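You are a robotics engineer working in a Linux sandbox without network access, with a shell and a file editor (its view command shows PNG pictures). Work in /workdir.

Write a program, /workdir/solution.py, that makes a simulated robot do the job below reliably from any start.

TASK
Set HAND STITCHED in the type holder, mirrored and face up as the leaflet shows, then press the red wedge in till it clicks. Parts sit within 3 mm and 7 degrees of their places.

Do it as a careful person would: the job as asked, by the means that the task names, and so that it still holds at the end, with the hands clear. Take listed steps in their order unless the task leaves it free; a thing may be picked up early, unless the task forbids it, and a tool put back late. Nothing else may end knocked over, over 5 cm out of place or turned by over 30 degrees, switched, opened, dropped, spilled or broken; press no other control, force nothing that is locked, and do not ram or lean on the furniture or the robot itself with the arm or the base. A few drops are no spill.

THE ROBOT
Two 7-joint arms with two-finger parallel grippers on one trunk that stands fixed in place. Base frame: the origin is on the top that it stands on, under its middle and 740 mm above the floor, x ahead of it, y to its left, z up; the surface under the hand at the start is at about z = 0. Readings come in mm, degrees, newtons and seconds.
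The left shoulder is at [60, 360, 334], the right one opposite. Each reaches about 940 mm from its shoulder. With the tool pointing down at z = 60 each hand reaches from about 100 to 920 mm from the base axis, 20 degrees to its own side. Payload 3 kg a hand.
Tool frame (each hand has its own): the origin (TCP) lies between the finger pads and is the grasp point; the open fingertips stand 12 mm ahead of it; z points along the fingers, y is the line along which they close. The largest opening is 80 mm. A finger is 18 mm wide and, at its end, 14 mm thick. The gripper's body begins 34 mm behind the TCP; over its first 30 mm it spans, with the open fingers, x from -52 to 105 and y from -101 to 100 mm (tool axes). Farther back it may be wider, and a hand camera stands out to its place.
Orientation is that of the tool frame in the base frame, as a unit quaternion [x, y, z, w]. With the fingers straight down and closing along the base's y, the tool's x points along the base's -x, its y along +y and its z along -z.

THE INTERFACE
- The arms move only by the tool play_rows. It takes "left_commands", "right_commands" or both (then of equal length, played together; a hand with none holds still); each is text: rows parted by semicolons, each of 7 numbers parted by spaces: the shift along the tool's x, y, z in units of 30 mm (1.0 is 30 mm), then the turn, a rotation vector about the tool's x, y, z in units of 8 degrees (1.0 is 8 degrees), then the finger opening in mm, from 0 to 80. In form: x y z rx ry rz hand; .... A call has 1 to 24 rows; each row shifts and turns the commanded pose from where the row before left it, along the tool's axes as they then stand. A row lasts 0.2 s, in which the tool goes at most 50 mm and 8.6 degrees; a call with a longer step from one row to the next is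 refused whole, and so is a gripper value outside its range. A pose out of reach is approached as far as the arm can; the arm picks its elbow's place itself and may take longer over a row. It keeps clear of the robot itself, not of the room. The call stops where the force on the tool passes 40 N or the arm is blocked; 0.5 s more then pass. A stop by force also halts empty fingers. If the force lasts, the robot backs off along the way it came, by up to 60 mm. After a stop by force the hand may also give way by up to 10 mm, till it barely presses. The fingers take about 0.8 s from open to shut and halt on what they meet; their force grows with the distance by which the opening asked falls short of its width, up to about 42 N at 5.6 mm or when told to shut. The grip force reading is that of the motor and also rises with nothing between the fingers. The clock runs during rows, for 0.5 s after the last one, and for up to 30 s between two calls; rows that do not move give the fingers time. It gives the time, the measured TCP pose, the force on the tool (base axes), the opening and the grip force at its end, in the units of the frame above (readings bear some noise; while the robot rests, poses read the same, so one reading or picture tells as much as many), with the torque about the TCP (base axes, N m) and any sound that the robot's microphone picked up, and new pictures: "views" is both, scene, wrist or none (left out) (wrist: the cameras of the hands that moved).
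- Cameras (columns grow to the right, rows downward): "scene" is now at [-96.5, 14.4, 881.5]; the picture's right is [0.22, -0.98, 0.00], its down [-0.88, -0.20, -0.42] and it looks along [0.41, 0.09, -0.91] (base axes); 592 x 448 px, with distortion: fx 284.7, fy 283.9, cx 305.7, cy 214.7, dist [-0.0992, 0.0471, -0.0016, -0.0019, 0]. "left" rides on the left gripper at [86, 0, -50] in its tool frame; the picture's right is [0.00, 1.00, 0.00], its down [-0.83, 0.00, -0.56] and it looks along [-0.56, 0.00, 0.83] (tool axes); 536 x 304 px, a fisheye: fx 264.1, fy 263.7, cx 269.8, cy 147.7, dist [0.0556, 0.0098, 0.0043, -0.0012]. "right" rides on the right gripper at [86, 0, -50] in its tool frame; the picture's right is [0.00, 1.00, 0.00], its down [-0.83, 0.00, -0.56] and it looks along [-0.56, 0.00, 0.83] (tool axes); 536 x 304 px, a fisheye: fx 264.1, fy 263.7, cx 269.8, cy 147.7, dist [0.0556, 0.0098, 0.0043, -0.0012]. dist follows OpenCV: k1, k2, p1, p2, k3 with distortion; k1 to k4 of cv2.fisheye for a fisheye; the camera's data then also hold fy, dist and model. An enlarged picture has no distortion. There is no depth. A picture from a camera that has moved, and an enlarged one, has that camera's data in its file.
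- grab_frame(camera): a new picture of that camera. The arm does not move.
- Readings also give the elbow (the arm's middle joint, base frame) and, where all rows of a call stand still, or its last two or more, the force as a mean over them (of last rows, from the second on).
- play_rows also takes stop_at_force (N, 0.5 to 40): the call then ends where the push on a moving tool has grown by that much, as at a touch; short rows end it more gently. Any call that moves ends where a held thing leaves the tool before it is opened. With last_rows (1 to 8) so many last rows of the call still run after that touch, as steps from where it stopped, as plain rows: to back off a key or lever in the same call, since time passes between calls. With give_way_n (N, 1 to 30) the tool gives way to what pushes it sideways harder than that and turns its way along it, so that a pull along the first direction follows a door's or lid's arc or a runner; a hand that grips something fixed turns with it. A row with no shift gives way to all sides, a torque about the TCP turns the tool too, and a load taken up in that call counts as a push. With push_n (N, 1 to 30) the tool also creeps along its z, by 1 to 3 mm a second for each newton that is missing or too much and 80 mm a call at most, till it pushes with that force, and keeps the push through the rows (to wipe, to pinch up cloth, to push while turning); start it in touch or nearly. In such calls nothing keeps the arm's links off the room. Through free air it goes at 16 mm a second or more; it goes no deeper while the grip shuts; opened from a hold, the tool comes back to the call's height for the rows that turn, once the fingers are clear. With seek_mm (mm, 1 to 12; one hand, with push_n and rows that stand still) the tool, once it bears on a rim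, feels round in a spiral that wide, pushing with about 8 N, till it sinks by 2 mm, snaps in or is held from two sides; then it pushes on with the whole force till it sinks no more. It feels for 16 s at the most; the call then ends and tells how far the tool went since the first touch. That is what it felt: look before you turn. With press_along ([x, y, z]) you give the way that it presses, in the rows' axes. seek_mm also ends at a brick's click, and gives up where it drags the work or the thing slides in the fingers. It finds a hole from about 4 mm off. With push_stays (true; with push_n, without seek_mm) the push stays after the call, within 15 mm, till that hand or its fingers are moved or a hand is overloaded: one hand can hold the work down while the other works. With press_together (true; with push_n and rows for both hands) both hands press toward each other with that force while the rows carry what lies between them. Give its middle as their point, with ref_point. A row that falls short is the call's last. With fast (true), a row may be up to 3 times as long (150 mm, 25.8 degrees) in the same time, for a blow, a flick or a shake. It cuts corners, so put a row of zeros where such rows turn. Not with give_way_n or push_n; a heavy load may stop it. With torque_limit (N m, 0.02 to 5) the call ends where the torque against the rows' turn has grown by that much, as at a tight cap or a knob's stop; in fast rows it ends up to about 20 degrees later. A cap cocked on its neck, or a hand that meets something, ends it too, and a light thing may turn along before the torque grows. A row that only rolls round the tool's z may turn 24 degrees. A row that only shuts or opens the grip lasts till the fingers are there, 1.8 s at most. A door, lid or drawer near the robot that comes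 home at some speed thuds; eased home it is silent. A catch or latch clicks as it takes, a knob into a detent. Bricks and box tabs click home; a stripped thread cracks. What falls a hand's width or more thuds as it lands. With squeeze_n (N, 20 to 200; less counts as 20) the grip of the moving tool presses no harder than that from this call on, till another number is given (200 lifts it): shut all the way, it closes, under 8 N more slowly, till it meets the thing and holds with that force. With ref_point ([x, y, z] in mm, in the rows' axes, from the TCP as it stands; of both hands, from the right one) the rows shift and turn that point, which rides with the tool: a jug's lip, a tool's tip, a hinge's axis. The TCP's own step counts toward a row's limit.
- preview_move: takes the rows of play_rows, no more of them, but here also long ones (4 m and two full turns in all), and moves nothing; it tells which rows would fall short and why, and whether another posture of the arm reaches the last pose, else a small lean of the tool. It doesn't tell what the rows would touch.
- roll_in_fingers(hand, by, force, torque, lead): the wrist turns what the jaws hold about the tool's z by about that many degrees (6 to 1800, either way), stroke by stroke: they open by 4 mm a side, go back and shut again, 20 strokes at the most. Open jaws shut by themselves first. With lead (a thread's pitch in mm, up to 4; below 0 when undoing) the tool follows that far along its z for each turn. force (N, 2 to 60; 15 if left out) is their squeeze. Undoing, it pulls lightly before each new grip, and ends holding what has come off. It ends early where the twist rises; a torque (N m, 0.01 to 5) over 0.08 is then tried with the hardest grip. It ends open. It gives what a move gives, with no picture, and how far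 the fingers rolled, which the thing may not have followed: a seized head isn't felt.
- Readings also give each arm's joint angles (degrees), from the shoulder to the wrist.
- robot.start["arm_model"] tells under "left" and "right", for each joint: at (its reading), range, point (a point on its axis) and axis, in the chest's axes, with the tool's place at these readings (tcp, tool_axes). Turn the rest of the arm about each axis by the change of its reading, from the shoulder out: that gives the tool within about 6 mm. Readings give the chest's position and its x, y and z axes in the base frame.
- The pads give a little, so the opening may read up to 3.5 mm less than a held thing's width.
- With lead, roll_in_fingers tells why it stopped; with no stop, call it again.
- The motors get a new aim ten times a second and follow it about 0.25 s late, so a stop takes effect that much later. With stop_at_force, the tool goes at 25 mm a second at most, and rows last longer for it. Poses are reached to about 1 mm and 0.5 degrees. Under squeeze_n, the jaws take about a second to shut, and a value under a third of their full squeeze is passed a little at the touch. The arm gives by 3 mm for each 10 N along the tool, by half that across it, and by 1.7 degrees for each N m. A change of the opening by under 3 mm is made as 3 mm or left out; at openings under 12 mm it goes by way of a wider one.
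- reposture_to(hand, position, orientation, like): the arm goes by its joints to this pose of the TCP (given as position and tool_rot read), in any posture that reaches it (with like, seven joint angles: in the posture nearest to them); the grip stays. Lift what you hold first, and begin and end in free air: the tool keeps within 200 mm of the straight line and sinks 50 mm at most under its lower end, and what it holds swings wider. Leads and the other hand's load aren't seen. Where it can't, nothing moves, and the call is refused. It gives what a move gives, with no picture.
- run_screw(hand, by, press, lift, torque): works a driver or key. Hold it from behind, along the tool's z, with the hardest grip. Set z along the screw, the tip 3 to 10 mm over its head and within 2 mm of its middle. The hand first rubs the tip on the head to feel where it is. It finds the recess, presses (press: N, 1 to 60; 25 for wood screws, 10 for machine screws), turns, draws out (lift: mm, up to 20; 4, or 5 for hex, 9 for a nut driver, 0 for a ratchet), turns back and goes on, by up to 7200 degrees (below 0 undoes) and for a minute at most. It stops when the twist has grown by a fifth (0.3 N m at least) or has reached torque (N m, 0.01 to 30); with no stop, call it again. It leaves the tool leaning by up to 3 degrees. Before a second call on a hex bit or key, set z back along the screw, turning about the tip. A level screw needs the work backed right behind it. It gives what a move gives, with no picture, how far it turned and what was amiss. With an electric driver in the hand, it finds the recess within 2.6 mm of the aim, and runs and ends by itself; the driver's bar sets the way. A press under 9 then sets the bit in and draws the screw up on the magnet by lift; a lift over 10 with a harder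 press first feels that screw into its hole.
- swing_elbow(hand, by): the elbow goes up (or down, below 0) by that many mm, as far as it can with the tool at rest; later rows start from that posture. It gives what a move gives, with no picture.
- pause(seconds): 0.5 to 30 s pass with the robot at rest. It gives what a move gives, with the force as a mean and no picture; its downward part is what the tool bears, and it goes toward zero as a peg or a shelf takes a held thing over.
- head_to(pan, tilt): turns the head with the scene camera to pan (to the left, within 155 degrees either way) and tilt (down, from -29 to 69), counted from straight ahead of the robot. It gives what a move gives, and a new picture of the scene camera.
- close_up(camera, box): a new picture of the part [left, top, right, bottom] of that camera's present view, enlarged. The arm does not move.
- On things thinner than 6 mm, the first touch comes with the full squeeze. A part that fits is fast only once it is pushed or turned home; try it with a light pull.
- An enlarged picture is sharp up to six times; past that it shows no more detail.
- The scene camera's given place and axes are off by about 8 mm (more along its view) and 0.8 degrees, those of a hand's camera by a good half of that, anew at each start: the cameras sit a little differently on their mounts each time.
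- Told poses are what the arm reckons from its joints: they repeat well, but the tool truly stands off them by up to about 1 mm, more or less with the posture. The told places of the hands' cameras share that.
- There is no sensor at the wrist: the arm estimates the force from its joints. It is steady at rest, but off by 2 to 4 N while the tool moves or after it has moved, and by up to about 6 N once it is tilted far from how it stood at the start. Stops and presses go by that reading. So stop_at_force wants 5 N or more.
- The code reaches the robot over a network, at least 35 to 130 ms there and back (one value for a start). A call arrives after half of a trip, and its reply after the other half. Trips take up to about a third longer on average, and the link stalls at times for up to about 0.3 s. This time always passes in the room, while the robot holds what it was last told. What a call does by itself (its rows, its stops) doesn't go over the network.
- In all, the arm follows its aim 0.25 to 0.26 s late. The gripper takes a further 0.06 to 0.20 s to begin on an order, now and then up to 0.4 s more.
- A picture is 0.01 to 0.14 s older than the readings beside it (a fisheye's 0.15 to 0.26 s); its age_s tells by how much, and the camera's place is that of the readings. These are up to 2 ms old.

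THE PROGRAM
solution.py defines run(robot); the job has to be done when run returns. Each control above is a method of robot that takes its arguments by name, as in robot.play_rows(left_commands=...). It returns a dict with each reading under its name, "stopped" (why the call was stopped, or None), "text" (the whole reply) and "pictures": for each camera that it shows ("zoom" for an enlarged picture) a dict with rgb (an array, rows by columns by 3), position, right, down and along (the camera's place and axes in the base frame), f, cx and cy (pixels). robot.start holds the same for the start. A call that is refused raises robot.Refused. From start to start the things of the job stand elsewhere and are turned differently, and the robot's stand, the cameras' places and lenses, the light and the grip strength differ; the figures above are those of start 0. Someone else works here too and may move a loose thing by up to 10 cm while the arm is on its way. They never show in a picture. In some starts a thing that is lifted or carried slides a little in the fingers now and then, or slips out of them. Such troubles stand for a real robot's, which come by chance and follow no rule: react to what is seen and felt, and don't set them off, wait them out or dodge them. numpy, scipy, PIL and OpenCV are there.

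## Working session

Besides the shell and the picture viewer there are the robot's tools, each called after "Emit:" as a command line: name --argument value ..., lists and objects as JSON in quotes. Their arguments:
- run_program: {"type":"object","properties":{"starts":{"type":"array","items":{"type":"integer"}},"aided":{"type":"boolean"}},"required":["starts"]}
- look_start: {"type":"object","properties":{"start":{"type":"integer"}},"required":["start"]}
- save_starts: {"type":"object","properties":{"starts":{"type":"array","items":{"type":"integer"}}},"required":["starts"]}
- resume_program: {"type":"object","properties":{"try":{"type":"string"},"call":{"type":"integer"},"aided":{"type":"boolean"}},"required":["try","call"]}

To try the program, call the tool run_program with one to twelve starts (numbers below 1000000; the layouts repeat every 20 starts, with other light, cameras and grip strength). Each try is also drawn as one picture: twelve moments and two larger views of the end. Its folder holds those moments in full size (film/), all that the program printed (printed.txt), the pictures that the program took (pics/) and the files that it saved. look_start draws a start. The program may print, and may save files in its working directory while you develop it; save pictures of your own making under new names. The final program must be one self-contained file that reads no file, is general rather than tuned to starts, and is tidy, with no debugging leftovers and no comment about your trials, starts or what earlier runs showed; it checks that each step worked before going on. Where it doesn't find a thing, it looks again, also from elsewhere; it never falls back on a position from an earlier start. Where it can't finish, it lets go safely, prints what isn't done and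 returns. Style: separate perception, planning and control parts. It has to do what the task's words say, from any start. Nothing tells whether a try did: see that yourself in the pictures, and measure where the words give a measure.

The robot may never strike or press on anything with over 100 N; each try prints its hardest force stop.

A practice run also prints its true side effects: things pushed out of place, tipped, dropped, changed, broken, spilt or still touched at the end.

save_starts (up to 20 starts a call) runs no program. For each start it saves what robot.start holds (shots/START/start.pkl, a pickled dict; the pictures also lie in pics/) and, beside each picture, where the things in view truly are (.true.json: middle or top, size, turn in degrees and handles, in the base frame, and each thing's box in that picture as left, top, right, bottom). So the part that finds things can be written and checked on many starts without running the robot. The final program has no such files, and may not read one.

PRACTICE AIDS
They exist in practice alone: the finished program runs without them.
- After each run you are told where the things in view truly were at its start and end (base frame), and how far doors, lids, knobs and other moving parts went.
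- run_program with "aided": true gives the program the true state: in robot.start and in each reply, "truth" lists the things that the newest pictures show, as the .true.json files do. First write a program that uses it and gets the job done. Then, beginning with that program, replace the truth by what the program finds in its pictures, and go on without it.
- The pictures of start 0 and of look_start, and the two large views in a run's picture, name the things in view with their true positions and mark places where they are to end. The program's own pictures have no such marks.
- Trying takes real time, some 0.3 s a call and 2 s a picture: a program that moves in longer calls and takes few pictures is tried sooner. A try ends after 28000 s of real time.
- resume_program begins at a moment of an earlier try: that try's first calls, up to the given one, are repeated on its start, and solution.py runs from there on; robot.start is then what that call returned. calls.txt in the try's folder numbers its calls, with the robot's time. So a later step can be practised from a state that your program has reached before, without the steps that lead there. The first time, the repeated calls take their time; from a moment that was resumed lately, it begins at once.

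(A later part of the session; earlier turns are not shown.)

```bash
cd /workdir && ls . src dev runs && wc -l src/*.py && cat build.sh && cat src/00_head.py src/05_things.py src/10_view.py src/20_edges.py
```

```text
.:
__pycache__
build.sh
dev
list.txt
m0.png
m1.png
m2.png
m3.png
mont.py
pics
runs
shots
solution.py
src
start0
tools_list.py
v.png
v2.png

dev:
base.py
e1.py
e10.py
e2.py
e3.py
e4.py
e5.py
e6.py
e7.py
e8.py
e9.py
fit1.py
ld.py
mk_bench.py
show.py
sub.py
sum.sh
t_cal.py
t_dims.py
t_fing.py
t_fing2.py
t_held.py
t_hold.py
t_hue.py
t_ik.py
t_leaf.py
t_pc.py
t_plan.py
t_set.py
t_tab.py
t_wall.py
t_why.py
trace.py
util.py

runs:
002_start1
003_start0
004_start0
005_start0
006_start0
007_start0
008_start1
008_start12
008_start16
008_start17
008_start18
008_start29
009_start0
010_start0
011_start20
011_start21
011_start22
011_start23
011_start24
011_start25
011_start26
011_start27
011_start28
011_start29
012_start30
012_start31
012_start32
012_start33
012_start34
012_start35
012_start36
012_start37
012_start38
012_start39
013_start40
013_start48
013_start52
014_start0
015_start0
016_start14
017_start0
017_start14
018_start0
018_start14
018_start2
018_start3

src:
00_head.py
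05_things.py
10_view.py
20_edges.py
22_fingers.py
24_holder.py
28_pieces.py
30_checks.py
38_bench.py
40_arm.py
45_planner.py
60_control.py
70_job.py
   94 src/00_head.py
  167 src/05_things.py
   80 src/10_view.py
  103 src/20_edges.py
   29 src/22_fingers.py
  157 src/24_holder.py
  195 src/28_pieces.py
   78 src/30_checks.py
  116 src/38_bench.py
   98 src/40_arm.py
  238 src/45_planner.py
  121 src/60_control.py
  303 src/70_job.py
 1779 total
#!/bin/sh
cd /workdir; if [ "$1" = final ]; then cat src/*.py > solution.py; else cat src/*.py dev/trace.py $@ > solution.py; fi; python -m py_compile solution.py && wc -l solution.py
"""Sets HAND STITCHED in the type holder, mirrored and face up, and locks it with the wedge.

The file has five parts: geometry and object models, perception, planning, control and the job.
Lengths are in mm, angles in degrees and forces in newtons. A pose is a 4 x 4 matrix.
"""
import copy
from collections import Counter
from contextlib import suppress
from dataclasses import dataclass, field, replace
from functools import cached_property, lru_cache
from itertools import product

import cv2
import numpy as np
from scipy import ndimage
from scipy.optimize import least_squares
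from scipy.spatial.transform import Rotation

# ======================================================================================
# Geometry
# ======================================================================================

HANDS = ("left", "right")
UP = np.array([0.0, 0.0, 1.0])


def pose(position=(0, 0, 0), axes=None):
    result = np.eye(4)
    result[:3, 3] = position
    if axes is not None:
        result[:3, :3] = axes
    return result


def shift(x=0.0, y=0.0, z=0.0):
    return pose((x, y, z))


def turn(x=0.0, y=0.0, z=0.0):
    """The pose that turns by a rotation vector."""
    return pose(axes=Rotation.from_rotvec([x, y, z], degrees=True).as_matrix())


def inverse(frame):
    return pose(-frame[:3, :3].T @ frame[:3, 3], frame[:3, :3].T)


def apply(frame, points):
    return np.asarray(points, float) @ frame[:3, :3].T + frame[:3, 3]


def nudged(frame, step):
    """The frame moved along and about its own axes by six numbers."""
    return frame @ shift(*step[:3]) @ turn(*step[3:])


def difference(first, second):
    """The six numbers that nudge the first frame into the second."""
    between = inverse(first) @ second
    spin = Rotation.from_matrix(between[:3, :3]).as_rotvec(degrees=True)
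    return np.concatenate([between[:3, 3], spin])


def at_height(frame, z):
    return shift(z=z - frame[2, 3]) @ frame


def wrap(angle, middle=0.0):
    return (angle - middle + 180.0) % 360.0 - 180.0 + middle


def heading(frame):
    """The turn about the vertical, read from the y axis, which stays level in a leaning tool."""
    return float(np.degrees(np.arctan2(-frame[0, 1], frame[1, 1])))


def upright(tool):
    """The tool at the same place and heading, without its lean."""
    return tool_pose(tool[:3, 3], heading(tool))


def tool_pose(position, yaw, lean=0.0):
    """A tool that points down; a positive lean lifts the camera's side and steepens its view."""
    return shift(*position) @ turn(z=yaw) @ turn(y=180.0 + lean)


def grid(*axes):
    return np.stack(np.meshgrid(*axes, indexing="ij"), -1).astype(float)


def unit(vectors):
    return vectors / np.maximum(np.linalg.norm(vectors, axis=-1, keepdims=True), 1e-9)


# ======================================================================================
# Models of the things
# ======================================================================================

SPACER, WEDGE, UNREAD = "_", "#", "?"
LINE = "_HAND_STITCHED_"[::-1] + WEDGE  # as set from the holder's plain end to its marked end

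# The holder's parts as half length, half width and top; its x axis points to the marked end.
PLATE = (127.3, 28.0, 16.0)
RIM_OUTSIDE = (113.4, 14.35, 25.0)
RIM_INSIDE = (108.4, 9.45, 25.0)
SLOT = (107.0, 8.2, 16.0)
MARK = shift(99.0, -21.0)
WEDGE_PLACE = 99.3
TRAY_HALF, TRAY_FLOOR, TRAY_RIM = 90.0, 5.0, 10.0
BASKET_RIM, LEAFLET_SLOPE = 70.0, 1.75
RELIEF = 1.5  # how far a letter stands out of its type


def along_segments(segments, spacing, inset=0.0):
    """Points at about that spacing on each segment, with the segment's direction."""
    points, directions = [], []
    for first, last in np.asarray(segments, float):
        length = np.linalg.norm(last - first)
        count = max(1, round((length - 2 * inset) / spacing))
        steps = inset + (np.arange(count) + 0.5) * (length - 2 * inset) / count
        points.append(first + np.outer(steps / length, last - first))
        directions.append(np.tile((last - first) / length, (count, 1)))
    return np.vstack(points), np.vstack(directions)


def loop(corners):
    return list(zip(corners, np.roll(corners, -1, axis=0)))


def rectangle(half_x, half_y, z):
    return np.array([[-half_x, -half_y, z], [half_x, -half_y, z], [half_x, half_y, z], [-half_x, half_y, z]])


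def arc(x, y, half_x, half_y, first, last):
    angles = np.radians(np.linspace(first, last, 13))
    return list(zip(x + half_x * np.cos(angles), y + half_y * np.sin(angles)))


# The middle lines of the letters' strokes, as they print.
STROKES = {
    "A": [[(-4.5, -6), (-0.4, 6), (0.4, 6), (4.5, -6)], [(-3, -2.3), (3, -2.3)]],
    "C": [arc(0, 0, 4.3, 5.1, 35, 325)],
    "D": [[(0, -5), (-4.1, -5), (-4.1, 5), *arc(-0.3, 0, 4.4, 5, 90, -90)]],
    "E": [[(3.8, 5), (-3.8, 5), (-3.8, -5), (4, -5)], [(-3.8, 0), (3.3, 0)]],
    "H": [[(-3.9, -6), (-3.9, 6)], [(3.9, -6), (3.9, 6)], [(-3.9, 0), (3.9, 0)]],
    "I": [[(0, -6), (0, 6)]],
    "L": [[(-3.4, 6), (-3.4, -5), (3.8, -5)]],
    "N": [[(-4, -6), (-4, 6), (-3.4, 6), (3.4, -6), (4, -6), (4, 6)]],
    "P": [[(-3.7, -6), (-3.7, 5), *arc(0.6, 2.1, 3.1, 2.9, 90, -90), (-3.7, -0.8)]],
    "S": [[*arc(0, 2.6, 3.6, 2.5, 15, 260), *arc(0.1, -2.5, 3.9, 2.6, 80, -168)]],
    "T": [[(-4.4, 5), (4.4, 5)], [(0, 5), (0, -6)]],
}


@dataclass(frozen=True)
class Shape:
    """A block with a tapered foot. Its origin is its middle; z points to its face."""

    metal: str
    size: tuple
    taper: tuple = (2.0, 0.8)  # height and inset
    knob: tuple = (0.0, 0.0)  # height and radius

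    @property
    def half(self):
        return np.array(self.size) / 2

    @cached_property
    def rings(self):
        """The corners at the face, at the top of the taper and at the sole."""
        (x, y, z), (height, inset) = self.half, self.taper
        return rectangle(x, y, z), rectangle(x, y, height - z), rectangle(x - inset, y - inset, -z)

    @cached_property
    def parts(self):
        """The corners of each convex part."""
        height, radius = self.knob
        knob = [[(x, y, self.half[2] + rise) for x, y in arc(0, 0, reach, reach, 0, 360)]
                for rise, reach in ((0, radius), (height - 1.5, radius), (height, radius - 1.5))]
        return [np.vstack(self.rings)] + [np.vstack(knob)] * (height > 0)

    @cached_property
    def corners(self):
        return np.vstack(self.parts)

    @cached_property
    def edges(self):
        """Points on the block's edges, their directions, and the normals of the two faces beside each."""
        face, waist, sole = self.rings
        sides = np.array([[0, -1, 0], [1, 0, 0], [0, 1, 0], [-1, 0, 0]])
        slopes = unit(sides - UP * self.taper[1] / self.taper[0])
        ends = [*loop(face), *loop(waist), *loop(sole), *zip(face, waist), *zip(waist, sole)]
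        faces = [*zip(sides, [UP] * 4), *zip(sides, slopes), *zip(slopes, [-UP] * 4),
                 *zip(sides, np.roll(sides, 1, 0)), *zip(slopes, np.roll(slopes, 1, 0))]
        parts = [along_segments([pair], 1.2, 0.5) for pair in ends]
        normals = np.repeat(faces, [len(points) for points, _ in parts], axis=0)
        return *(np.vstack(part) for part in zip(*parts)), normals


SHAPES = {letter: Shape("brass", (9 if letter == "I" else 14, 16, 21.5)) for letter in (*STROKES, UNREAD)}
SHAPES[SPACER] = Shape("steel", (11, 16, 20))
SHAPES[WEDGE] = Shape("red", (16, 16, 22), (4.0, 2.2), (6.0, 6.8))
SYMMETRY = {"H": 2, "I": 2, "N": 2, SPACER: 2, WEDGE: 4}  # equal turns about the piece's z


@dataclass(eq=False)
class Piece:
    kind: str
    pose: np.ndarray
    match: float = 1.0

    @property
    def shape(self):
        return SHAPES[self.kind]

    @property
    def place(self):
        return self.pose[:3, 3]

    @property
    def upright(self):
        return self.pose[2, 2] > 0.9

    @property
    def corners(self):
        return apply(self.pose, self.shape.corners)

    @property
    def foot(self):
        return self.corners[:, 2].min()

    @property
    def box(self):
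        return self.pose, self.shape.corners.min(0), self.shape.corners.max(0)

    def moved(self, step):
        """The piece shifted, and turned about its middle, in the outer frame's axes."""
        return Piece(self.kind, shift(*self.place) @ step @ shift(*-self.place) @ self.pose, self.match)

    def seen_from(self, frame):
        return Piece(self.kind, inverse(frame) @ self.pose, self.match)

    def carried_by(self, frame):
        return Piece(self.kind, frame @ self.pose, self.match)

    def resting(self, level):
        """The piece raised or lowered so that it rests on that level."""
        return self.moved(shift(z=level - self.foot))

    def twins(self):
        """The poses in which the piece looks the same."""
        return [self.pose @ turn(z=angle) for angle in range(0, 360, 360 // SYMMETRY.get(self.kind, 1))]


def line_piece(index):
    """A piece of the line in the holder's frame, when the line is pushed up to the plain end."""
    widths = [SHAPES[kind].size[0] for kind in LINE]
    x = WEDGE_PLACE if LINE[index] == WEDGE else sum(widths[:index]) + widths[index] / 2 - SLOT[0]
    return Piece(LINE[index], shift(x)).resting(SLOT[2])


# ======================================================================================
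# Perception: cameras
# ======================================================================================

CAMERA_AXES = unit(np.array([[0.0, 1.0, 0.0], [-0.827, 0.0, -0.562], [-0.562, 0.0, 0.827]])).T
NOMINAL_MOUNT = pose((86.0, 0.0, -50.0), CAMERA_AXES)


class View:
    """One picture of a hand's camera, with the tool's pose and opening when it was taken."""

    def __init__(self, picture, tool, opening, mount=NOMINAL_MOUNT):
        self.rgb = np.asarray(picture["rgb"])
        self.focal = np.array([picture["f"], picture.get("fy", picture["f"])], float)
        self.centre = np.array([picture["cx"], picture["cy"]], float)
        self.bend = np.asarray(picture["dist"]) if picture.get("model") == "fisheye" else None
        self.tool, self.opening, self.mount = tool, opening, mount
        self.size = np.array(self.rgb.shape[1::-1])

    def placed(self, tool, mount):
        """The same picture, as taken from another pose."""
        twin = copy.copy(self)
        twin.tool, twin.mount = tool, mount
        return twin

    @cached_property
    def tones(self):
        """The picture with its exposure levelled and its shadows lifted."""
        rgb = self.rgb.astype(np.float32)
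        return np.sqrt((rgb + 4.0) / np.float32(np.percentile(rgb[::4, ::4], 80) + 4.0))

    @cached_property
    def hues(self):
        """Per pixel: the logs of red over green, of blue over green, and of the brightness."""
        logs = np.log(cv2.GaussianBlur(self.rgb.astype(np.float32), (0, 0), 0.8) + 6.0)
        return np.dstack([logs[..., 0] - logs[..., 1], logs[..., 2] - logs[..., 1], logs[..., 1]])

    @cached_property
    def grain(self):
        """The direction of the edge at each pixel, as a doubled angle that is short on weak edges."""
        smooth = cv2.GaussianBlur(self.tones, (0, 0), 1.2)
        across, down = (cv2.Sobel(smooth, cv2.CV_32F, *order, scale=0.125) for order in ((1, 0), (0, 1)))
        xx, xy, yy = (across**2).sum(2), (across * down).sum(2), (down**2).sum(2)
        return np.dstack([yy - xx, -2 * xy]) / (xx + yy + np.float32(0.02**2))[..., None]

    @property
    def camera(self):
        return self.tool @ self.mount

    def project(self, points, camera=None):
        local = apply(inverse(self.camera if camera is None else camera), points)
        flat = local[..., :2] / np.maximum(local[..., 2:], 1e-3)
        if self.bend is not None:
            radius = np.linalg.norm(flat, axis=-1, keepdims=True) + 1e-12
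            angle = np.arctan(radius)
            flat = flat * angle * np.polyval([*self.bend[::-1], 1.0], angle**2) / radius
        return flat * self.focal + self.centre

    def shows(self, points):
        pixels = self.project(points)
        return ((pixels > 4) & (pixels < self.size - 5)).all(-1)

    def scale(self, points):
        """Pixels per mm at these points."""
        return self.focal[0] / np.maximum(apply(inverse(self.camera), points)[..., 2], 1.0)

    def on_level(self, pixels, z):
        """Where the rays through these pixels meet the level plane at height z."""
        flat = (np.asarray(pixels, float) - self.centre) / self.focal
        if self.bend is not None:
            radius = np.linalg.norm(flat, axis=-1, keepdims=True) + 1e-12
            angle = radius
            for _ in range(8):
                angle = radius / np.polyval([*self.bend[::-1], 1.0], angle**2)
            flat = flat * np.tan(angle) / radius
        rays = np.concatenate([flat, np.ones_like(flat[..., :1])], -1) @ self.camera[:3, :3].T
        eye = self.camera[:3, 3]
        return eye + rays * (z - eye[2]) / np.minimum(rays[..., 2:], -1e-3)


# ======================================================================================
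# Perception: fitting the edges of a model to a picture
# ======================================================================================


def hidden(eye, points, boxes):
    """Which points lie behind one of the boxes, each given as (pose, low corner, high corner)."""
    result = np.zeros(np.shape(points)[:-1], bool)
    for frame, low, high in boxes:
        into = inverse(frame)
        origin = apply(into, eye)
        rays = apply(into, points) - origin + 1e-9
        near, far = (np.asarray(low) - origin) / rays, (np.asarray(high) - origin) / rays
        enter, leave = np.minimum(near, far).max(-1), np.maximum(near, far).min(-1)
        result |= (enter < leave) & (enter < 0.995) & (leave > 0)
    return result


def finger_boxes(tool, opening, margin=0.0):
    """The two fingers, each as its pad's end and its wider root."""
    boxes, inner = [], opening / 2
    for side in (tool, tool @ turn(z=180)):
        boxes.append((side, (-9 - margin, inner - margin, -9 - margin), (9 + margin, inner + 14 + margin, 12 + margin)))
        boxes.append((side, (-11 - margin, inner + 5, -20), (11 + margin, inner + 23 + margin, -7)))
        boxes.append((side, (-11 - margin, inner + 5, -40), (11 + margin, inner + 28 + margin, -20)))
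    return boxes


def in_sight(view, points, boxes=()):
    own = [*finger_boxes(view.tool, view.opening, 0.8), (view.tool, (-40, -110, -100), (24, 110, -30))]
    return view.shows(points) & ~hidden(view.camera[:3, 3], points, [*own, *boxes])


def sample(image, pixels):
    flat = np.asarray(pixels, np.float32).reshape(len(pixels), -1, 2)
    values = cv2.remap(image, flat[..., 0], flat[..., 1], cv2.INTER_LINEAR, borderMode=cv2.BORDER_REPLICATE)
    return values.reshape(*np.shape(pixels)[:-1], *image.shape[2:])


def edge_support(view, points, directions, offsets, blur):
    """How much picture edge lies under the model's edges, for each offset of the whole model."""
    tangents = unit(view.project(points + 0.1 * directions) - view.project(points))
    doubled = np.stack([tangents[:, 0] ** 2 - tangents[:, 1] ** 2, 2 * tangents[:, 0] * tangents[:, 1]], 1)
    grain = cv2.GaussianBlur(view.grain, (0, 0), blur * view.scale(points.mean(0)))
    return (sample(grain, view.project(points + offsets[:, None])) * doubled).sum((1, 2))


def nearest_edges(view, points, directions, reach):
    """Searches across each projected model edge, within reach (mm), for an edge in the picture.

    Returns the places found, the normals, the pixels per mm, and weights from 0 (no edge) to 1.
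    """
    pixels = view.project(points)
    tangents = unit(view.project(points + 0.1 * directions) - pixels)
    normals = tangents[:, ::-1] * [1, -1]
    scale = view.scale(points)
    span = max(2.5, reach * np.median(scale))
    steps = np.arange(-np.ceil(span) - 2, np.ceil(span) + 2.1, 0.5)
    grid = (pixels[:, None, None] + steps[:, None, None] * normals[:, None, None]
            + np.linspace(-2.5, 2.5, 5)[:, None] * tangents[:, None, None])
    profiles = sample(view.tones, grid).mean(2)
    slopes = np.linalg.norm(ndimage.gaussian_filter1d(profiles, 1.6, axis=1, order=1, mode="nearest"), axis=2) * 2
    is_peak = (slopes >= np.roll(slopes, 1, 1)) & (slopes > np.roll(slopes, -1, 1)) & (np.abs(steps) <= span)
    merit = is_peak * np.sqrt(slopes) * np.exp(-(steps / span) ** 2)
    best, index = np.clip(merit.argmax(1), 1, len(steps) - 2), np.arange(len(points))
    before, peak, after = (slopes[index, best + offset] for offset in (-1, 0, 1))
    offsets = steps[best] + 0.25 * (before - after) / np.minimum(before - 2 * peak + after, -1e-9)
    weights = (merit.max(1) > 0) * np.clip(peak / 0.012 - 0.4, 0, 1)
    return pixels + np.where(weights > 0, offsets, 0)[:, None] * normals, normals, scale, weights


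def fit_edges(sightings, arrange, spread, reaches):
    """Finds the numbers that bring model edges onto picture edges.

    sightings: (view, model points, model directions) each. arrange(numbers) gives the model's pose
    and the camera's pose for each. spread: how far each number is expected to lie from zero.
    Returns the numbers and, for each sighting, how well each of its points is matched (0 to 1).
    """
    numbers = np.zeros(len(spread))
    for reach in reaches:
        found = []
        for (view, points, directions), (model, camera) in zip(sightings, arrange(numbers)):
            seen = view.camera @ inverse(camera) @ model
            found.append(nearest_edges(view, apply(seen, points), directions @ seen[:3, :3].T, reach))

        def misses(values):
            return [((view.project(apply(model, points), camera) - pixels) * normals).sum(1)
                    for (view, points, _), (model, camera), (pixels, normals, _, _)
                    in zip(sightings, arrange(values), found)]

        scale, weights = (np.concatenate([part[item] for part in found]) for item in (2, 3))
        tolerance = np.maximum(0.6, 0.3 * reach * scale)
        for _ in range(3):
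            miss = np.concatenate(misses(numbers))
            slope = np.array([(np.concatenate(misses(numbers + step)) - miss) / 1e-3
                              for step in 1e-3 * np.eye(len(numbers))]).T
            trust = weights / (tolerance**2 + miss**2)
            normal = slope.T @ (slope * trust[:, None]) + np.diag(1.0 / np.square(spread))
            numbers = numbers - np.linalg.solve(normal, slope.T @ (trust * miss) + numbers / np.square(spread))
    return numbers, [weights * np.exp(-(miss / np.maximum(1.2, 0.3 * scale)) ** 2)
                     for miss, (_, _, scale, weights) in zip(misses(numbers), found)]
```

```bash
cd /workdir && cat src/22_fingers.py src/24_holder.py src/28_pieces.py
```

```text
# Edges of a finger in the tool's frame, with y counted from the pad's face.
FINGER_EDGES = np.array([
    [[7.44, 9.45, 9.60], [7.63, 9.33, -4.83]], [[8.15, 8.81, -4.60], [8.00, -0.54, -4.42]],
    [[8.87, 7.96, -4.66], [-8.80, 7.98, -4.64]], [[7.02, 12.02, 11.53], [5.73, 1.05, 12.31]],
    [[7.38, 14.33, 9.10], [7.51, 14.33, -4.85]], [[7.60, 15.70, -4.70], [8.42, 19.85, -12.20]],
    [[-10.46, 8.20, -4.90], [-10.76, 10.38, -8.71]], [[-9.05, -0.56, -4.57], [-9.28, 5.99, -4.63]],
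])
FINGER_BOXES = ([85, 184, 205, 304], [335, 184, 455, 304])


def fit_mount(views):
    """Where the camera truly sits on the hand, from a close-up of each open finger, or None."""
    outward = FINGER_EDGES + [0.0, 40.0, 0.0]
    models = [along_segments(outward * [1, side, 1], 1.2, 0.8) for side in (-1, 1)]
    offsets = grid(np.arange(-13.5, 14, 1.5), np.arange(-13.5, 14, 1.5), np.arange(-28, 29, 2.0)).reshape(-1, 3)
    offsets = offsets @ CAMERA_AXES.T
    views = [view.placed(np.eye(4), NOMINAL_MOUNT) for view in views]
    support = sum(edge_support(view, *model, -offsets, 0.6) for view, model in zip(views, models))
    rough = shift(*offsets[support.argmax()]) @ NOMINAL_MOUNT
    sightings = []
    for view, (points, directions) in zip(views, models):
        view = view.placed(np.eye(4), rough)
        shown = view.shows(points)
        sightings.append((view, points[shown], directions[shown]))
    step, matches = fit_edges(sightings, lambda step: [(np.eye(4), nudged(rough, step))] * 2,
                              (5, 5, 5, 0.4, 0.4, 0.4), (1.5, 1.0, 0.5, 0.4))
    return nudged(rough, step) if min(match.sum() for match in matches) > 25 else None


# ======================================================================================
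# Perception: the table, the trays and the holder
# ======================================================================================

CELL = 3.0
TABLE = grid(np.arange(90.0, 661.0, CELL), np.arange(-560.0, 701.0, CELL), [0.0])[:, :, 0]


def table_hues(views, level):
    """The hues over the table in each view, counted from the view's median; nan where hidden."""
    points, layers = TABLE + UP * level, []
    for view in views:
        hues, shown = sample(view.hues, view.project(points)), in_sight(view, points)
        layers.append(np.where(shown[..., None], hues - np.median(hues[shown], axis=0), np.nan))
    return np.array(layers)


def blend(layers, unseen):
    counts = np.isfinite(layers).sum(0)
    return np.where(counts > 0, np.nansum(layers, 0) / np.maximum(counts, 1), unseen).astype(np.float32)


def contrast(values, inside, outside):
    weights = inside / inside.sum() - outside / outside.sum()
    return cv2.filter2D(values, -1, weights.astype(np.float32), borderType=cv2.BORDER_REPLICATE)


def turned_cells(yaw):
    steps = np.arange(-52, 53) * CELL
    return np.moveaxis(apply(turn(z=-yaw), grid(steps, steps, [0.0])[:, :, 0]), -1, 0)[:2]


def spot_trays(views):
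    """The poses of up to two trays: wooden squares that are paler than the table on all four sides."""
    hues = table_hues(views, TRAY_RIM)
    wooden = np.clip((0.32 - (hues[..., 1] - hues[..., 0])) / 0.12, 0, 1)
    pale = blend(np.clip(0.3 * hues[..., 2] - hues[..., 0], -0.2, 0.3) * wooden - 0.06 * (1 - wooden), 0.0)
    yaws, scores = np.arange(0, 90, 2.5), []
    for yaw in yaws:
        x, y = turned_cells(yaw)
        sides = []
        for out, along in ((x, y), (-x, y), (y, x), (-y, x)):
            band = (np.abs(along) < TRAY_HALF - 5) & (np.abs(out - TRAY_HALF) < 14)
            sides.append(contrast(pale, band & (out < TRAY_HALF), band & (out > TRAY_HALF)))
        scores.append(0.7 * np.min(sides, 0) + 0.3 * np.mean(sides, 0))
    scores, trays = np.array(scores), []
    while len(trays) < 2 and scores.max() > 0.05:
        yaw, *cell = np.unravel_index(scores.argmax(), scores.shape)
        trays.append(shift(*TABLE[tuple(cell)]) @ turn(z=yaws[yaw]))
        scores[:, np.linalg.norm(TABLE - trays[-1][:3, 3], axis=2) < 1.9 * TRAY_HALF] = 0
    return trays


def spot_holder(views):
    """The rough pose of the holder: a blue-grey bar with wood on all sides and a red mark, or None."""
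    hues = table_hues(views, PLATE[2])
    blue = blend(np.clip((hues[..., 1] - hues[..., 0]) / 0.5 - 0.4, 0, 1), 0.3)
    best, holder = 0.35, None
    for yaw in range(0, 180, 3):
        x, y = np.abs(turned_cells(yaw))
        plate = (x < PLATE[0]) & (y < PLATE[1])
        score = contrast(blue, plate & ((y > 12) | (x > 110)), (x < PLATE[0] + 24) & (y < PLATE[1] + 24) & ~plate)
        if score.max() > best:
            best, holder = score.max(), shift(*TABLE.reshape(-1, 3)[score.argmax()]) @ turn(z=yaw)
    if holder is None:
        return None
    redness = mark_redness(views, holder)
    return None if abs(redness) < 0.15 else holder @ turn(z=180 * (redness < 0))


def within(frame, points, half_x, half_y):
    local = np.abs(apply(inverse(frame), points))
    return (local[..., 0] < half_x) & (local[..., 1] < half_y)


def clutter_heights(views, holder, trays):
    """A guess at the height of whatever else covers the table, cell by cell.

    Yellow things are limp and low. Pale things beside the work are baskets of cloth; the pale
    thing beyond it is the leaflet, which leans back.
    """
    work = within(holder, TABLE, PLATE[0] + 12, PLATE[1] + 12)
    for tray in trays:
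        work |= within(tray, TABLE, TRAY_HALF + 6, TRAY_HALF + 6)

    def patches(strength):
        mask = (blend(np.clip(strength, 0, 1), 0.0) > 0.85) & ~work
        mask = cv2.morphologyEx(mask.astype(np.uint8), cv2.MORPH_CLOSE, np.ones((3, 3)))
        labels, count = ndimage.label(cv2.morphologyEx(mask, cv2.MORPH_OPEN, np.ones((9, 9))))
        return [labels == label for label in range(1, count + 1) if np.sum(labels == label) > 200]

    low, high = table_hues(views, 0.0), table_hues(views, BASKET_RIM)
    layers = [np.zeros(work.shape), *(50.0 * patch for patch in patches(low[..., 1] / -0.25))]
    for patch in patches((high[..., 1] - high[..., 0]) / 0.25 * (TABLE[..., 0] < 440.0)):
        if np.median(TABLE[patch][:, 0]) < 400.0:
            inward = CELL * ndimage.distance_transform_edt(patch)
            layers.append(patch * (BASKET_RIM + np.clip(0.5 * inward - 15.0, 0.0, 35.0)))
    for patch in patches((low[..., 1] - low[..., 0]) / 0.27):
        if np.median(TABLE[patch][:, 0]) >= 450.0:
            behind = ndimage.binary_opening(np.maximum.accumulate(patch), np.ones((1, 25)))
            layers.append(np.minimum(LEAFLET_SLOPE * CELL * np.cumsum(behind, axis=0), 280.0))
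    return np.max(layers, axis=0).astype(np.float32)


def holder_edges(eye):
    """Points and directions on the holder's edges that show from the eye, in the holder's frame."""
    plate, outside, inside = (rectangle(*size) for size in (PLATE, RIM_OUTSIDE, RIM_INSIDE))
    segments = [*loop(plate), *loop(outside), *loop(inside), *loop(apply(MARK, rectangle(8.0, 5.0, 16.4)))]
    segments += [*loop(plate * [1, 1, 0])]
    parts = [along_segments([ends], 4.0 if np.ptp(np.array(ends)[:, 0]) > 30 else 1.5, 1.0) for ends in segments]
    points, directions = (np.vstack(part) for part in zip(*parts))
    solids = [(np.eye(4), (-x + 0.1, -y + 0.1, 0.1), (x - 0.1, y - 0.1, z - 0.1)) for x, y, z in (PLATE, RIM_OUTSIDE)]
    shown = ~hidden(eye, points, solids)
    return points[shown], directions[shown]


def fit_holder(views, guess, search, boxes=()):
    """The holder's pose near a guess, from its edges, and the share of them that was found."""
    models = []
    for view in views:
        points, directions = holder_edges(apply(inverse(guess), view.camera[:3, 3]))
        shown = in_sight(view, apply(guess, points), boxes)
        if shown.sum() > 20:
            models.append((view, points[shown], directions[shown]))
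    if not models:
        return guess, 0.0
    middle = shift(np.vstack([points for _, points, _ in models])[:, 0].mean())
    ends_seen = sum(np.sum(np.abs(directions[:, 1]) > 0.9) for _, _, directions in models) > 25
    steps = np.arange(-search, search + 0.1, 1.0)
    offsets = grid(steps if ends_seen else [0.0], steps, [0.0]).reshape(-1, 3) @ guess[:3, :3].T
    best = (-np.inf, guess)
    for yaw in np.arange(-0.4 * search, 0.41 * search, 0.6):
        frame = guess @ middle @ turn(z=yaw) @ inverse(middle)
        support = sum(edge_support(view, apply(frame, points), directions @ frame[:3, :3].T, offsets, 0.5)
                      for view, points, directions in models)
        best = max(best, (support.max(), shift(*offsets[support.argmax()]) @ frame), key=lambda pair: pair[0])

    def moved(step):
        return best[1] @ shift(step[0], step[1]) @ turn(z=step[2])

    step, matches = fit_edges(models, lambda step: [(moved(step), view.camera) for view, _, _ in models],
                              (3.0 if ends_seen else 0.01, 3.0, 1.0), (1.5, 1.0, 0.8))
    return moved(step), float(np.concatenate(matches).mean())


def mark_redness(views, holder):
    """How much redder the mark's place is than the like place at the other end."""
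    patch = apply(MARK, grid(np.arange(-6, 7, 2), np.arange(-4, 2, 1.5), [16.4]).reshape(-1, 3))
    ends = np.array([apply(holder, patch), apply(holder @ turn(z=180), patch)])
    red = []
    for view in views:
        red.append(np.where(in_sight(view, ends), sample(view.hues, view.project(ends))[..., 0], np.nan))
    red = np.moveaxis(red, 1, 0).reshape(2, -1)
    levels = [np.nanpercentile(end, 75) if np.isfinite(end).any() else 0.2 for end in red]
    return levels[0] - levels[1]


# ======================================================================================
# Perception: the pieces
# ======================================================================================

PIXEL = 0.5  # mm per pixel of a piece's close map
FACE_MARGIN = (1.2, 0.8)  # left out round a face, where other things may show
GLYPH_YAWS = tuple(np.arange(0.0, 360.0, 7.5))
LYING = (turn(y=90), turn(y=90) @ turn(z=90))
FACE_DOWN = turn(x=180)


def square_map(reach, pixel):
    steps = np.arange(-reach, reach + pixel / 2, pixel)
    return grid(steps, steps, [0.0])[:, :, 0]


def metal_maps(view, points):
    """How much each point looks like brass, steel and red paint; nan where it is hidden."""
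    hues = sample(view.hues, view.project(points))
    shown = in_sight(view, points)
    red, blue = hues[..., 0], hues[..., 1]
    wooden = shown & (red - blue > 0.2)
    ground_red, ground_blue = np.median(hues[wooden], axis=0)[:2] if wooden.sum() > 50 else (0.25, -0.3)
    warmth = (red - blue) / (ground_red - ground_blue)
    maps = {
        "brass": np.clip((ground_blue - blue - 0.12) / 0.15, 0, 1) * (red < 0.75),
        "steel": np.clip((0.72 - warmth) / 0.3, 0, 1),
        "red": np.clip((red + blue - 0.25) / 0.3, 0, 1) * (red > 0.45),
    }
    return {metal: np.where(shown, values, np.nan).astype(np.float32) for metal, values in maps.items()}


def glyph(letter):
    """The mirrored letter on its type's face, at 10 pixels per mm round pixel (120, 120)."""
    canvas = np.zeros((241, 241), np.float32)
    cv2.polylines(canvas, [np.int32(np.multiply(line, [-10, 10]) + 120) for line in STROKES[letter]], False, 1.0, 23)
    canvas[:60] = canvas[181:] = 0
    return canvas


def glyph_edges(letter, eye):
    """Points and directions on the outline that the raised letter shows to an eye, in its type's frame."""
    outlines, _ = cv2.findContours(np.uint8(glyph(letter)), cv2.RETR_LIST, cv2.CHAIN_APPROX_NONE)
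    face = SHAPES[letter].half[2]
    rings = [np.insert((outline[::14, 0] - 120) / 10, 2, face, axis=1) for outline in outlines]
    points, directions = along_segments([pair for ring in rings for pair in loop(ring)], 2.0)
    far_side = (np.cross(UP, directions) * (eye - points)).sum(1) < 0
    return points + RELIEF * np.outer(far_side, UP), directions


@lru_cache(maxsize=None)
def glyph_bank(letters, yaws):
    """Each mirrored letter at each yaw, as a zero-mean unit pattern, and the mask of its type's face."""
    patterns, masks = [], []
    for letter in letters:
        canvas = cv2.GaussianBlur(glyph(letter), (0, 0), 5)
        for yaw in yaws:
            local = apply(turn(z=-yaw), square_map(10.0, PIXEL))[..., :2]
            mask = (np.abs(local) < SHAPES[letter].half[:2] - FACE_MARGIN).all(-1).ravel()
            values = sample(canvas, local * 10 + 120).ravel()
            patterns.append(unit(mask * (values - values[mask].mean())))
            masks.append(mask)
    return np.float32(patterns), np.float32(masks)


def read_face(view, piece, reach, letters, yaws):
    """The type whose letter shows best near a standing piece, with the correlation as its match."""
    patterns, masks = glyph_bank(letters, yaws)
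    points = apply(piece.pose, square_map(10.0 + reach, PIXEL) + UP * (piece.shape.half[2] + 0.7 * RELIEF))
    shades = cv2.GaussianBlur(sample(view.tones, view.project(points))[..., 1], (0, 0), 0.6)
    windows = np.lib.stride_tricks.sliding_window_view(shades - shades.mean(), (41, 41)).reshape(-1, 41 * 41)
    spread = windows**2 @ masks.T - (windows @ masks.T) ** 2 / masks.sum(1)
    scores = windows @ patterns.T / np.sqrt(spread + 0.2)
    spot, pattern = np.unravel_index(scores.argmax(), scores.shape)
    letter, yaw = divmod(pattern, len(yaws))
    step = shift(*square_map(reach, PIXEL).reshape(-1, 3)[spot]) @ turn(z=yaws[yaw])
    return Piece(letters[letter], piece.pose @ step, float(scores.max()))


def silhouette(piece, eye, middle, reach, pixel):
    """The part of a level map that the piece's own colour covers; steel sides only mirror the ground."""
    parts = [apply(piece.pose, part) for part in piece.shape.parts]
    if piece.shape.metal == "steel":
        parts = [parts[0][parts[0][:, 2] > parts[0][:, 2].max() - 1.7]]
    mask = np.zeros((round(2 * reach / pixel) + 1,) * 2, np.uint8)
    for part in parts:
        flat = eye + (part - eye) * (middle[2] - eye[2]) / (part[:, 2:] - eye[2])
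        corners = np.int32(((flat - middle)[:, 1::-1] + reach) / pixel * 16)
        cv2.fillConvexPoly(mask, cv2.convexHull(corners), 1, shift=4)
    return mask.astype(np.float32)


def by_outline(view, metal, middle, level):
    """For each way in which a piece of that metal can rest, the pose whose outline suits best."""
    kinds = {"brass": (UNREAD, "I"), "steel": (SPACER,), "red": (WEDGE,)}[metal]
    colour = metal_maps(view, middle + square_map(38.0, PIXEL))[metal]
    if metal == "brass":
        colour = np.maximum(colour, ndimage.grey_closing(np.nan_to_num(colour), size=(9, 9)))
    colour = np.nan_to_num(colour - 0.5)
    found = []
    for kind in kinds:
        for rest in (np.eye(4), *LYING[:1 if kind == WEDGE else 2], FACE_DOWN):
            options = []
            for yaw in range(0, 360 if kind == WEDGE and rest is LYING[0] else 180, 10):
                piece = Piece(kind, shift(*middle) @ turn(z=yaw) @ rest).resting(level)
                mask = silhouette(piece, view.camera[:3, 3], middle, 28.0, PIXEL)
                gain = cv2.matchTemplate(colour, mask, cv2.TM_CCORR)
                step = square_map(10.0, PIXEL).reshape(-1, 3)[gain.argmax()]
                step *= (view.camera[2, 3] - piece.place[2]) / (view.camera[2, 3] - middle[2])
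                options.append((gain.max() * PIXEL**2, Piece(kind, shift(*step) @ piece.pose, gain.max() / mask.sum())))
            found.append(max(options, key=lambda option: option[0]))
    return found


def shown_edges(view, piece, boxes):
    points, directions, normals = piece.shape.edges
    eye = apply(inverse(piece.pose), view.camera[:3, 3])
    toward = unit(eye - points)
    shown = ((normals * toward[:, None]).sum(2) > 0.05).any(1) & in_sight(view, apply(piece.pose, points), boxes)
    height, radius = piece.shape.knob
    if piece.kind in STROKES:
        height, radius = RELIEF, 6.0
    if height:
        raised = (piece.pose @ shift(z=piece.shape.half[2]), (-radius, -radius, 0), (radius, radius, height))
        shown &= ~hidden(view.camera[:3, 3], apply(piece.pose, points), [raised])
    if piece.kind in STROKES and toward[0, 2] > 0.15:
        letter, strokes = glyph_edges(piece.kind, eye)
        points, directions = np.vstack([points, letter]), np.vstack([directions, strokes])
        shown = np.concatenate([shown, in_sight(view, apply(piece.pose, letter), boxes)])
    return points[shown], directions[shown]


def fit_resting(view, piece, boxes=()):
    """The piece, moved on its level to where its edges are seen, with the share of them found."""
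    points, directions = shown_edges(view, piece, boxes)
    if len(points) < 25:
        return Piece(piece.kind, piece.pose, 0.0)

    def moved(step):
        return piece.moved(shift(step[0], step[1]) @ turn(z=step[2])).pose

    step, (matches,) = fit_edges([(view, points, directions)], lambda step: [(moved(step), view.camera)],
                                 (1.5, 1.5, 6.0), (1.6, 1.0, 0.6))
    return Piece(piece.kind, moved(step), float(matches.mean()))


def identify(view, metal, middle, level, boxes):
    """The piece that a patch of that metal's colour belongs to, or None."""
    eye = view.camera[:3, 3]
    outlines = by_outline(view, metal, middle, level)
    top = max(gain for gain, _ in outlines)
    if top < 35.0:
        return None
    if metal == "brass":
        stand = max((option for option in outlines if option[1].upright), key=lambda option: option[0])[1]
        read = read_face(view, stand, 6.0, "".join(STROKES), GLYPH_YAWS)
        if read.match > 0.66:
            return fit_resting(view, read, boxes)
    fits = []
    for gain, piece in outlines:
        if gain > 0.75 * top and piece.match > 0.25 and not (metal == "brass" and piece.upright):
            for end in (0, 180) if abs(piece.pose[2, 2]) < 0.5 and metal != "red" else (0,):
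                fit = fit_resting(view, piece.moved(turn(z=end)), boxes)
                fits.append((fit.match + 1.5 * gain / top + 0.04 * fit.upright, fit))
    best = max(fits, key=lambda option: option[0])[1] if fits else None
    return best if best and best.match > 0.3 else None


def find_pieces(view, around, reach, level_at):
    """The pieces that a view shows within reach of a point; level_at is None where none can be."""
    middle = np.array([*around[:2], 14.0])
    points = middle + square_map(reach + 30.0, 1.0)
    pieces, covered = [], np.zeros(points.shape[:2], np.float32)
    for metal, colour in sorted(metal_maps(view, points).items()):
        colour = np.nan_to_num(colour)
        labels, _ = ndimage.label(ndimage.binary_opening(colour > 0.5, iterations=2))
        colour[ndimage.binary_dilation((np.bincount(labels.ravel()) > 2600)[labels] & (labels > 0), iterations=6)] = 0
        tried = np.zeros(colour.shape, bool)
        for _ in range(40):
            strength = cv2.GaussianBlur(colour * (1 - covered), (0, 0), 4.0) * ~tried
            strength[np.linalg.norm(points - middle, axis=2) > reach * 1.42] = 0
            if strength.max() < 0.3:
                break
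            spot = points.reshape(-1, 3)[strength.argmax()]
            tried |= np.linalg.norm(points - spot, axis=2) < 10.0
            level = level_at(spot)
            piece = None if level is None else identify(view, metal, spot, level, [other.box for other in pieces])
            whole = piece and in_sight(view, piece.corners).all()
            if whole and all(np.linalg.norm(piece.place - other.place) > 8.0 for other in pieces):
                pieces.append(piece)
                mask = silhouette(piece, view.camera[:3, 3], middle, reach + 30.0, 1.0)
                covered = np.maximum(covered, cv2.dilate(mask, np.ones((5, 5))))
    return pieces
```

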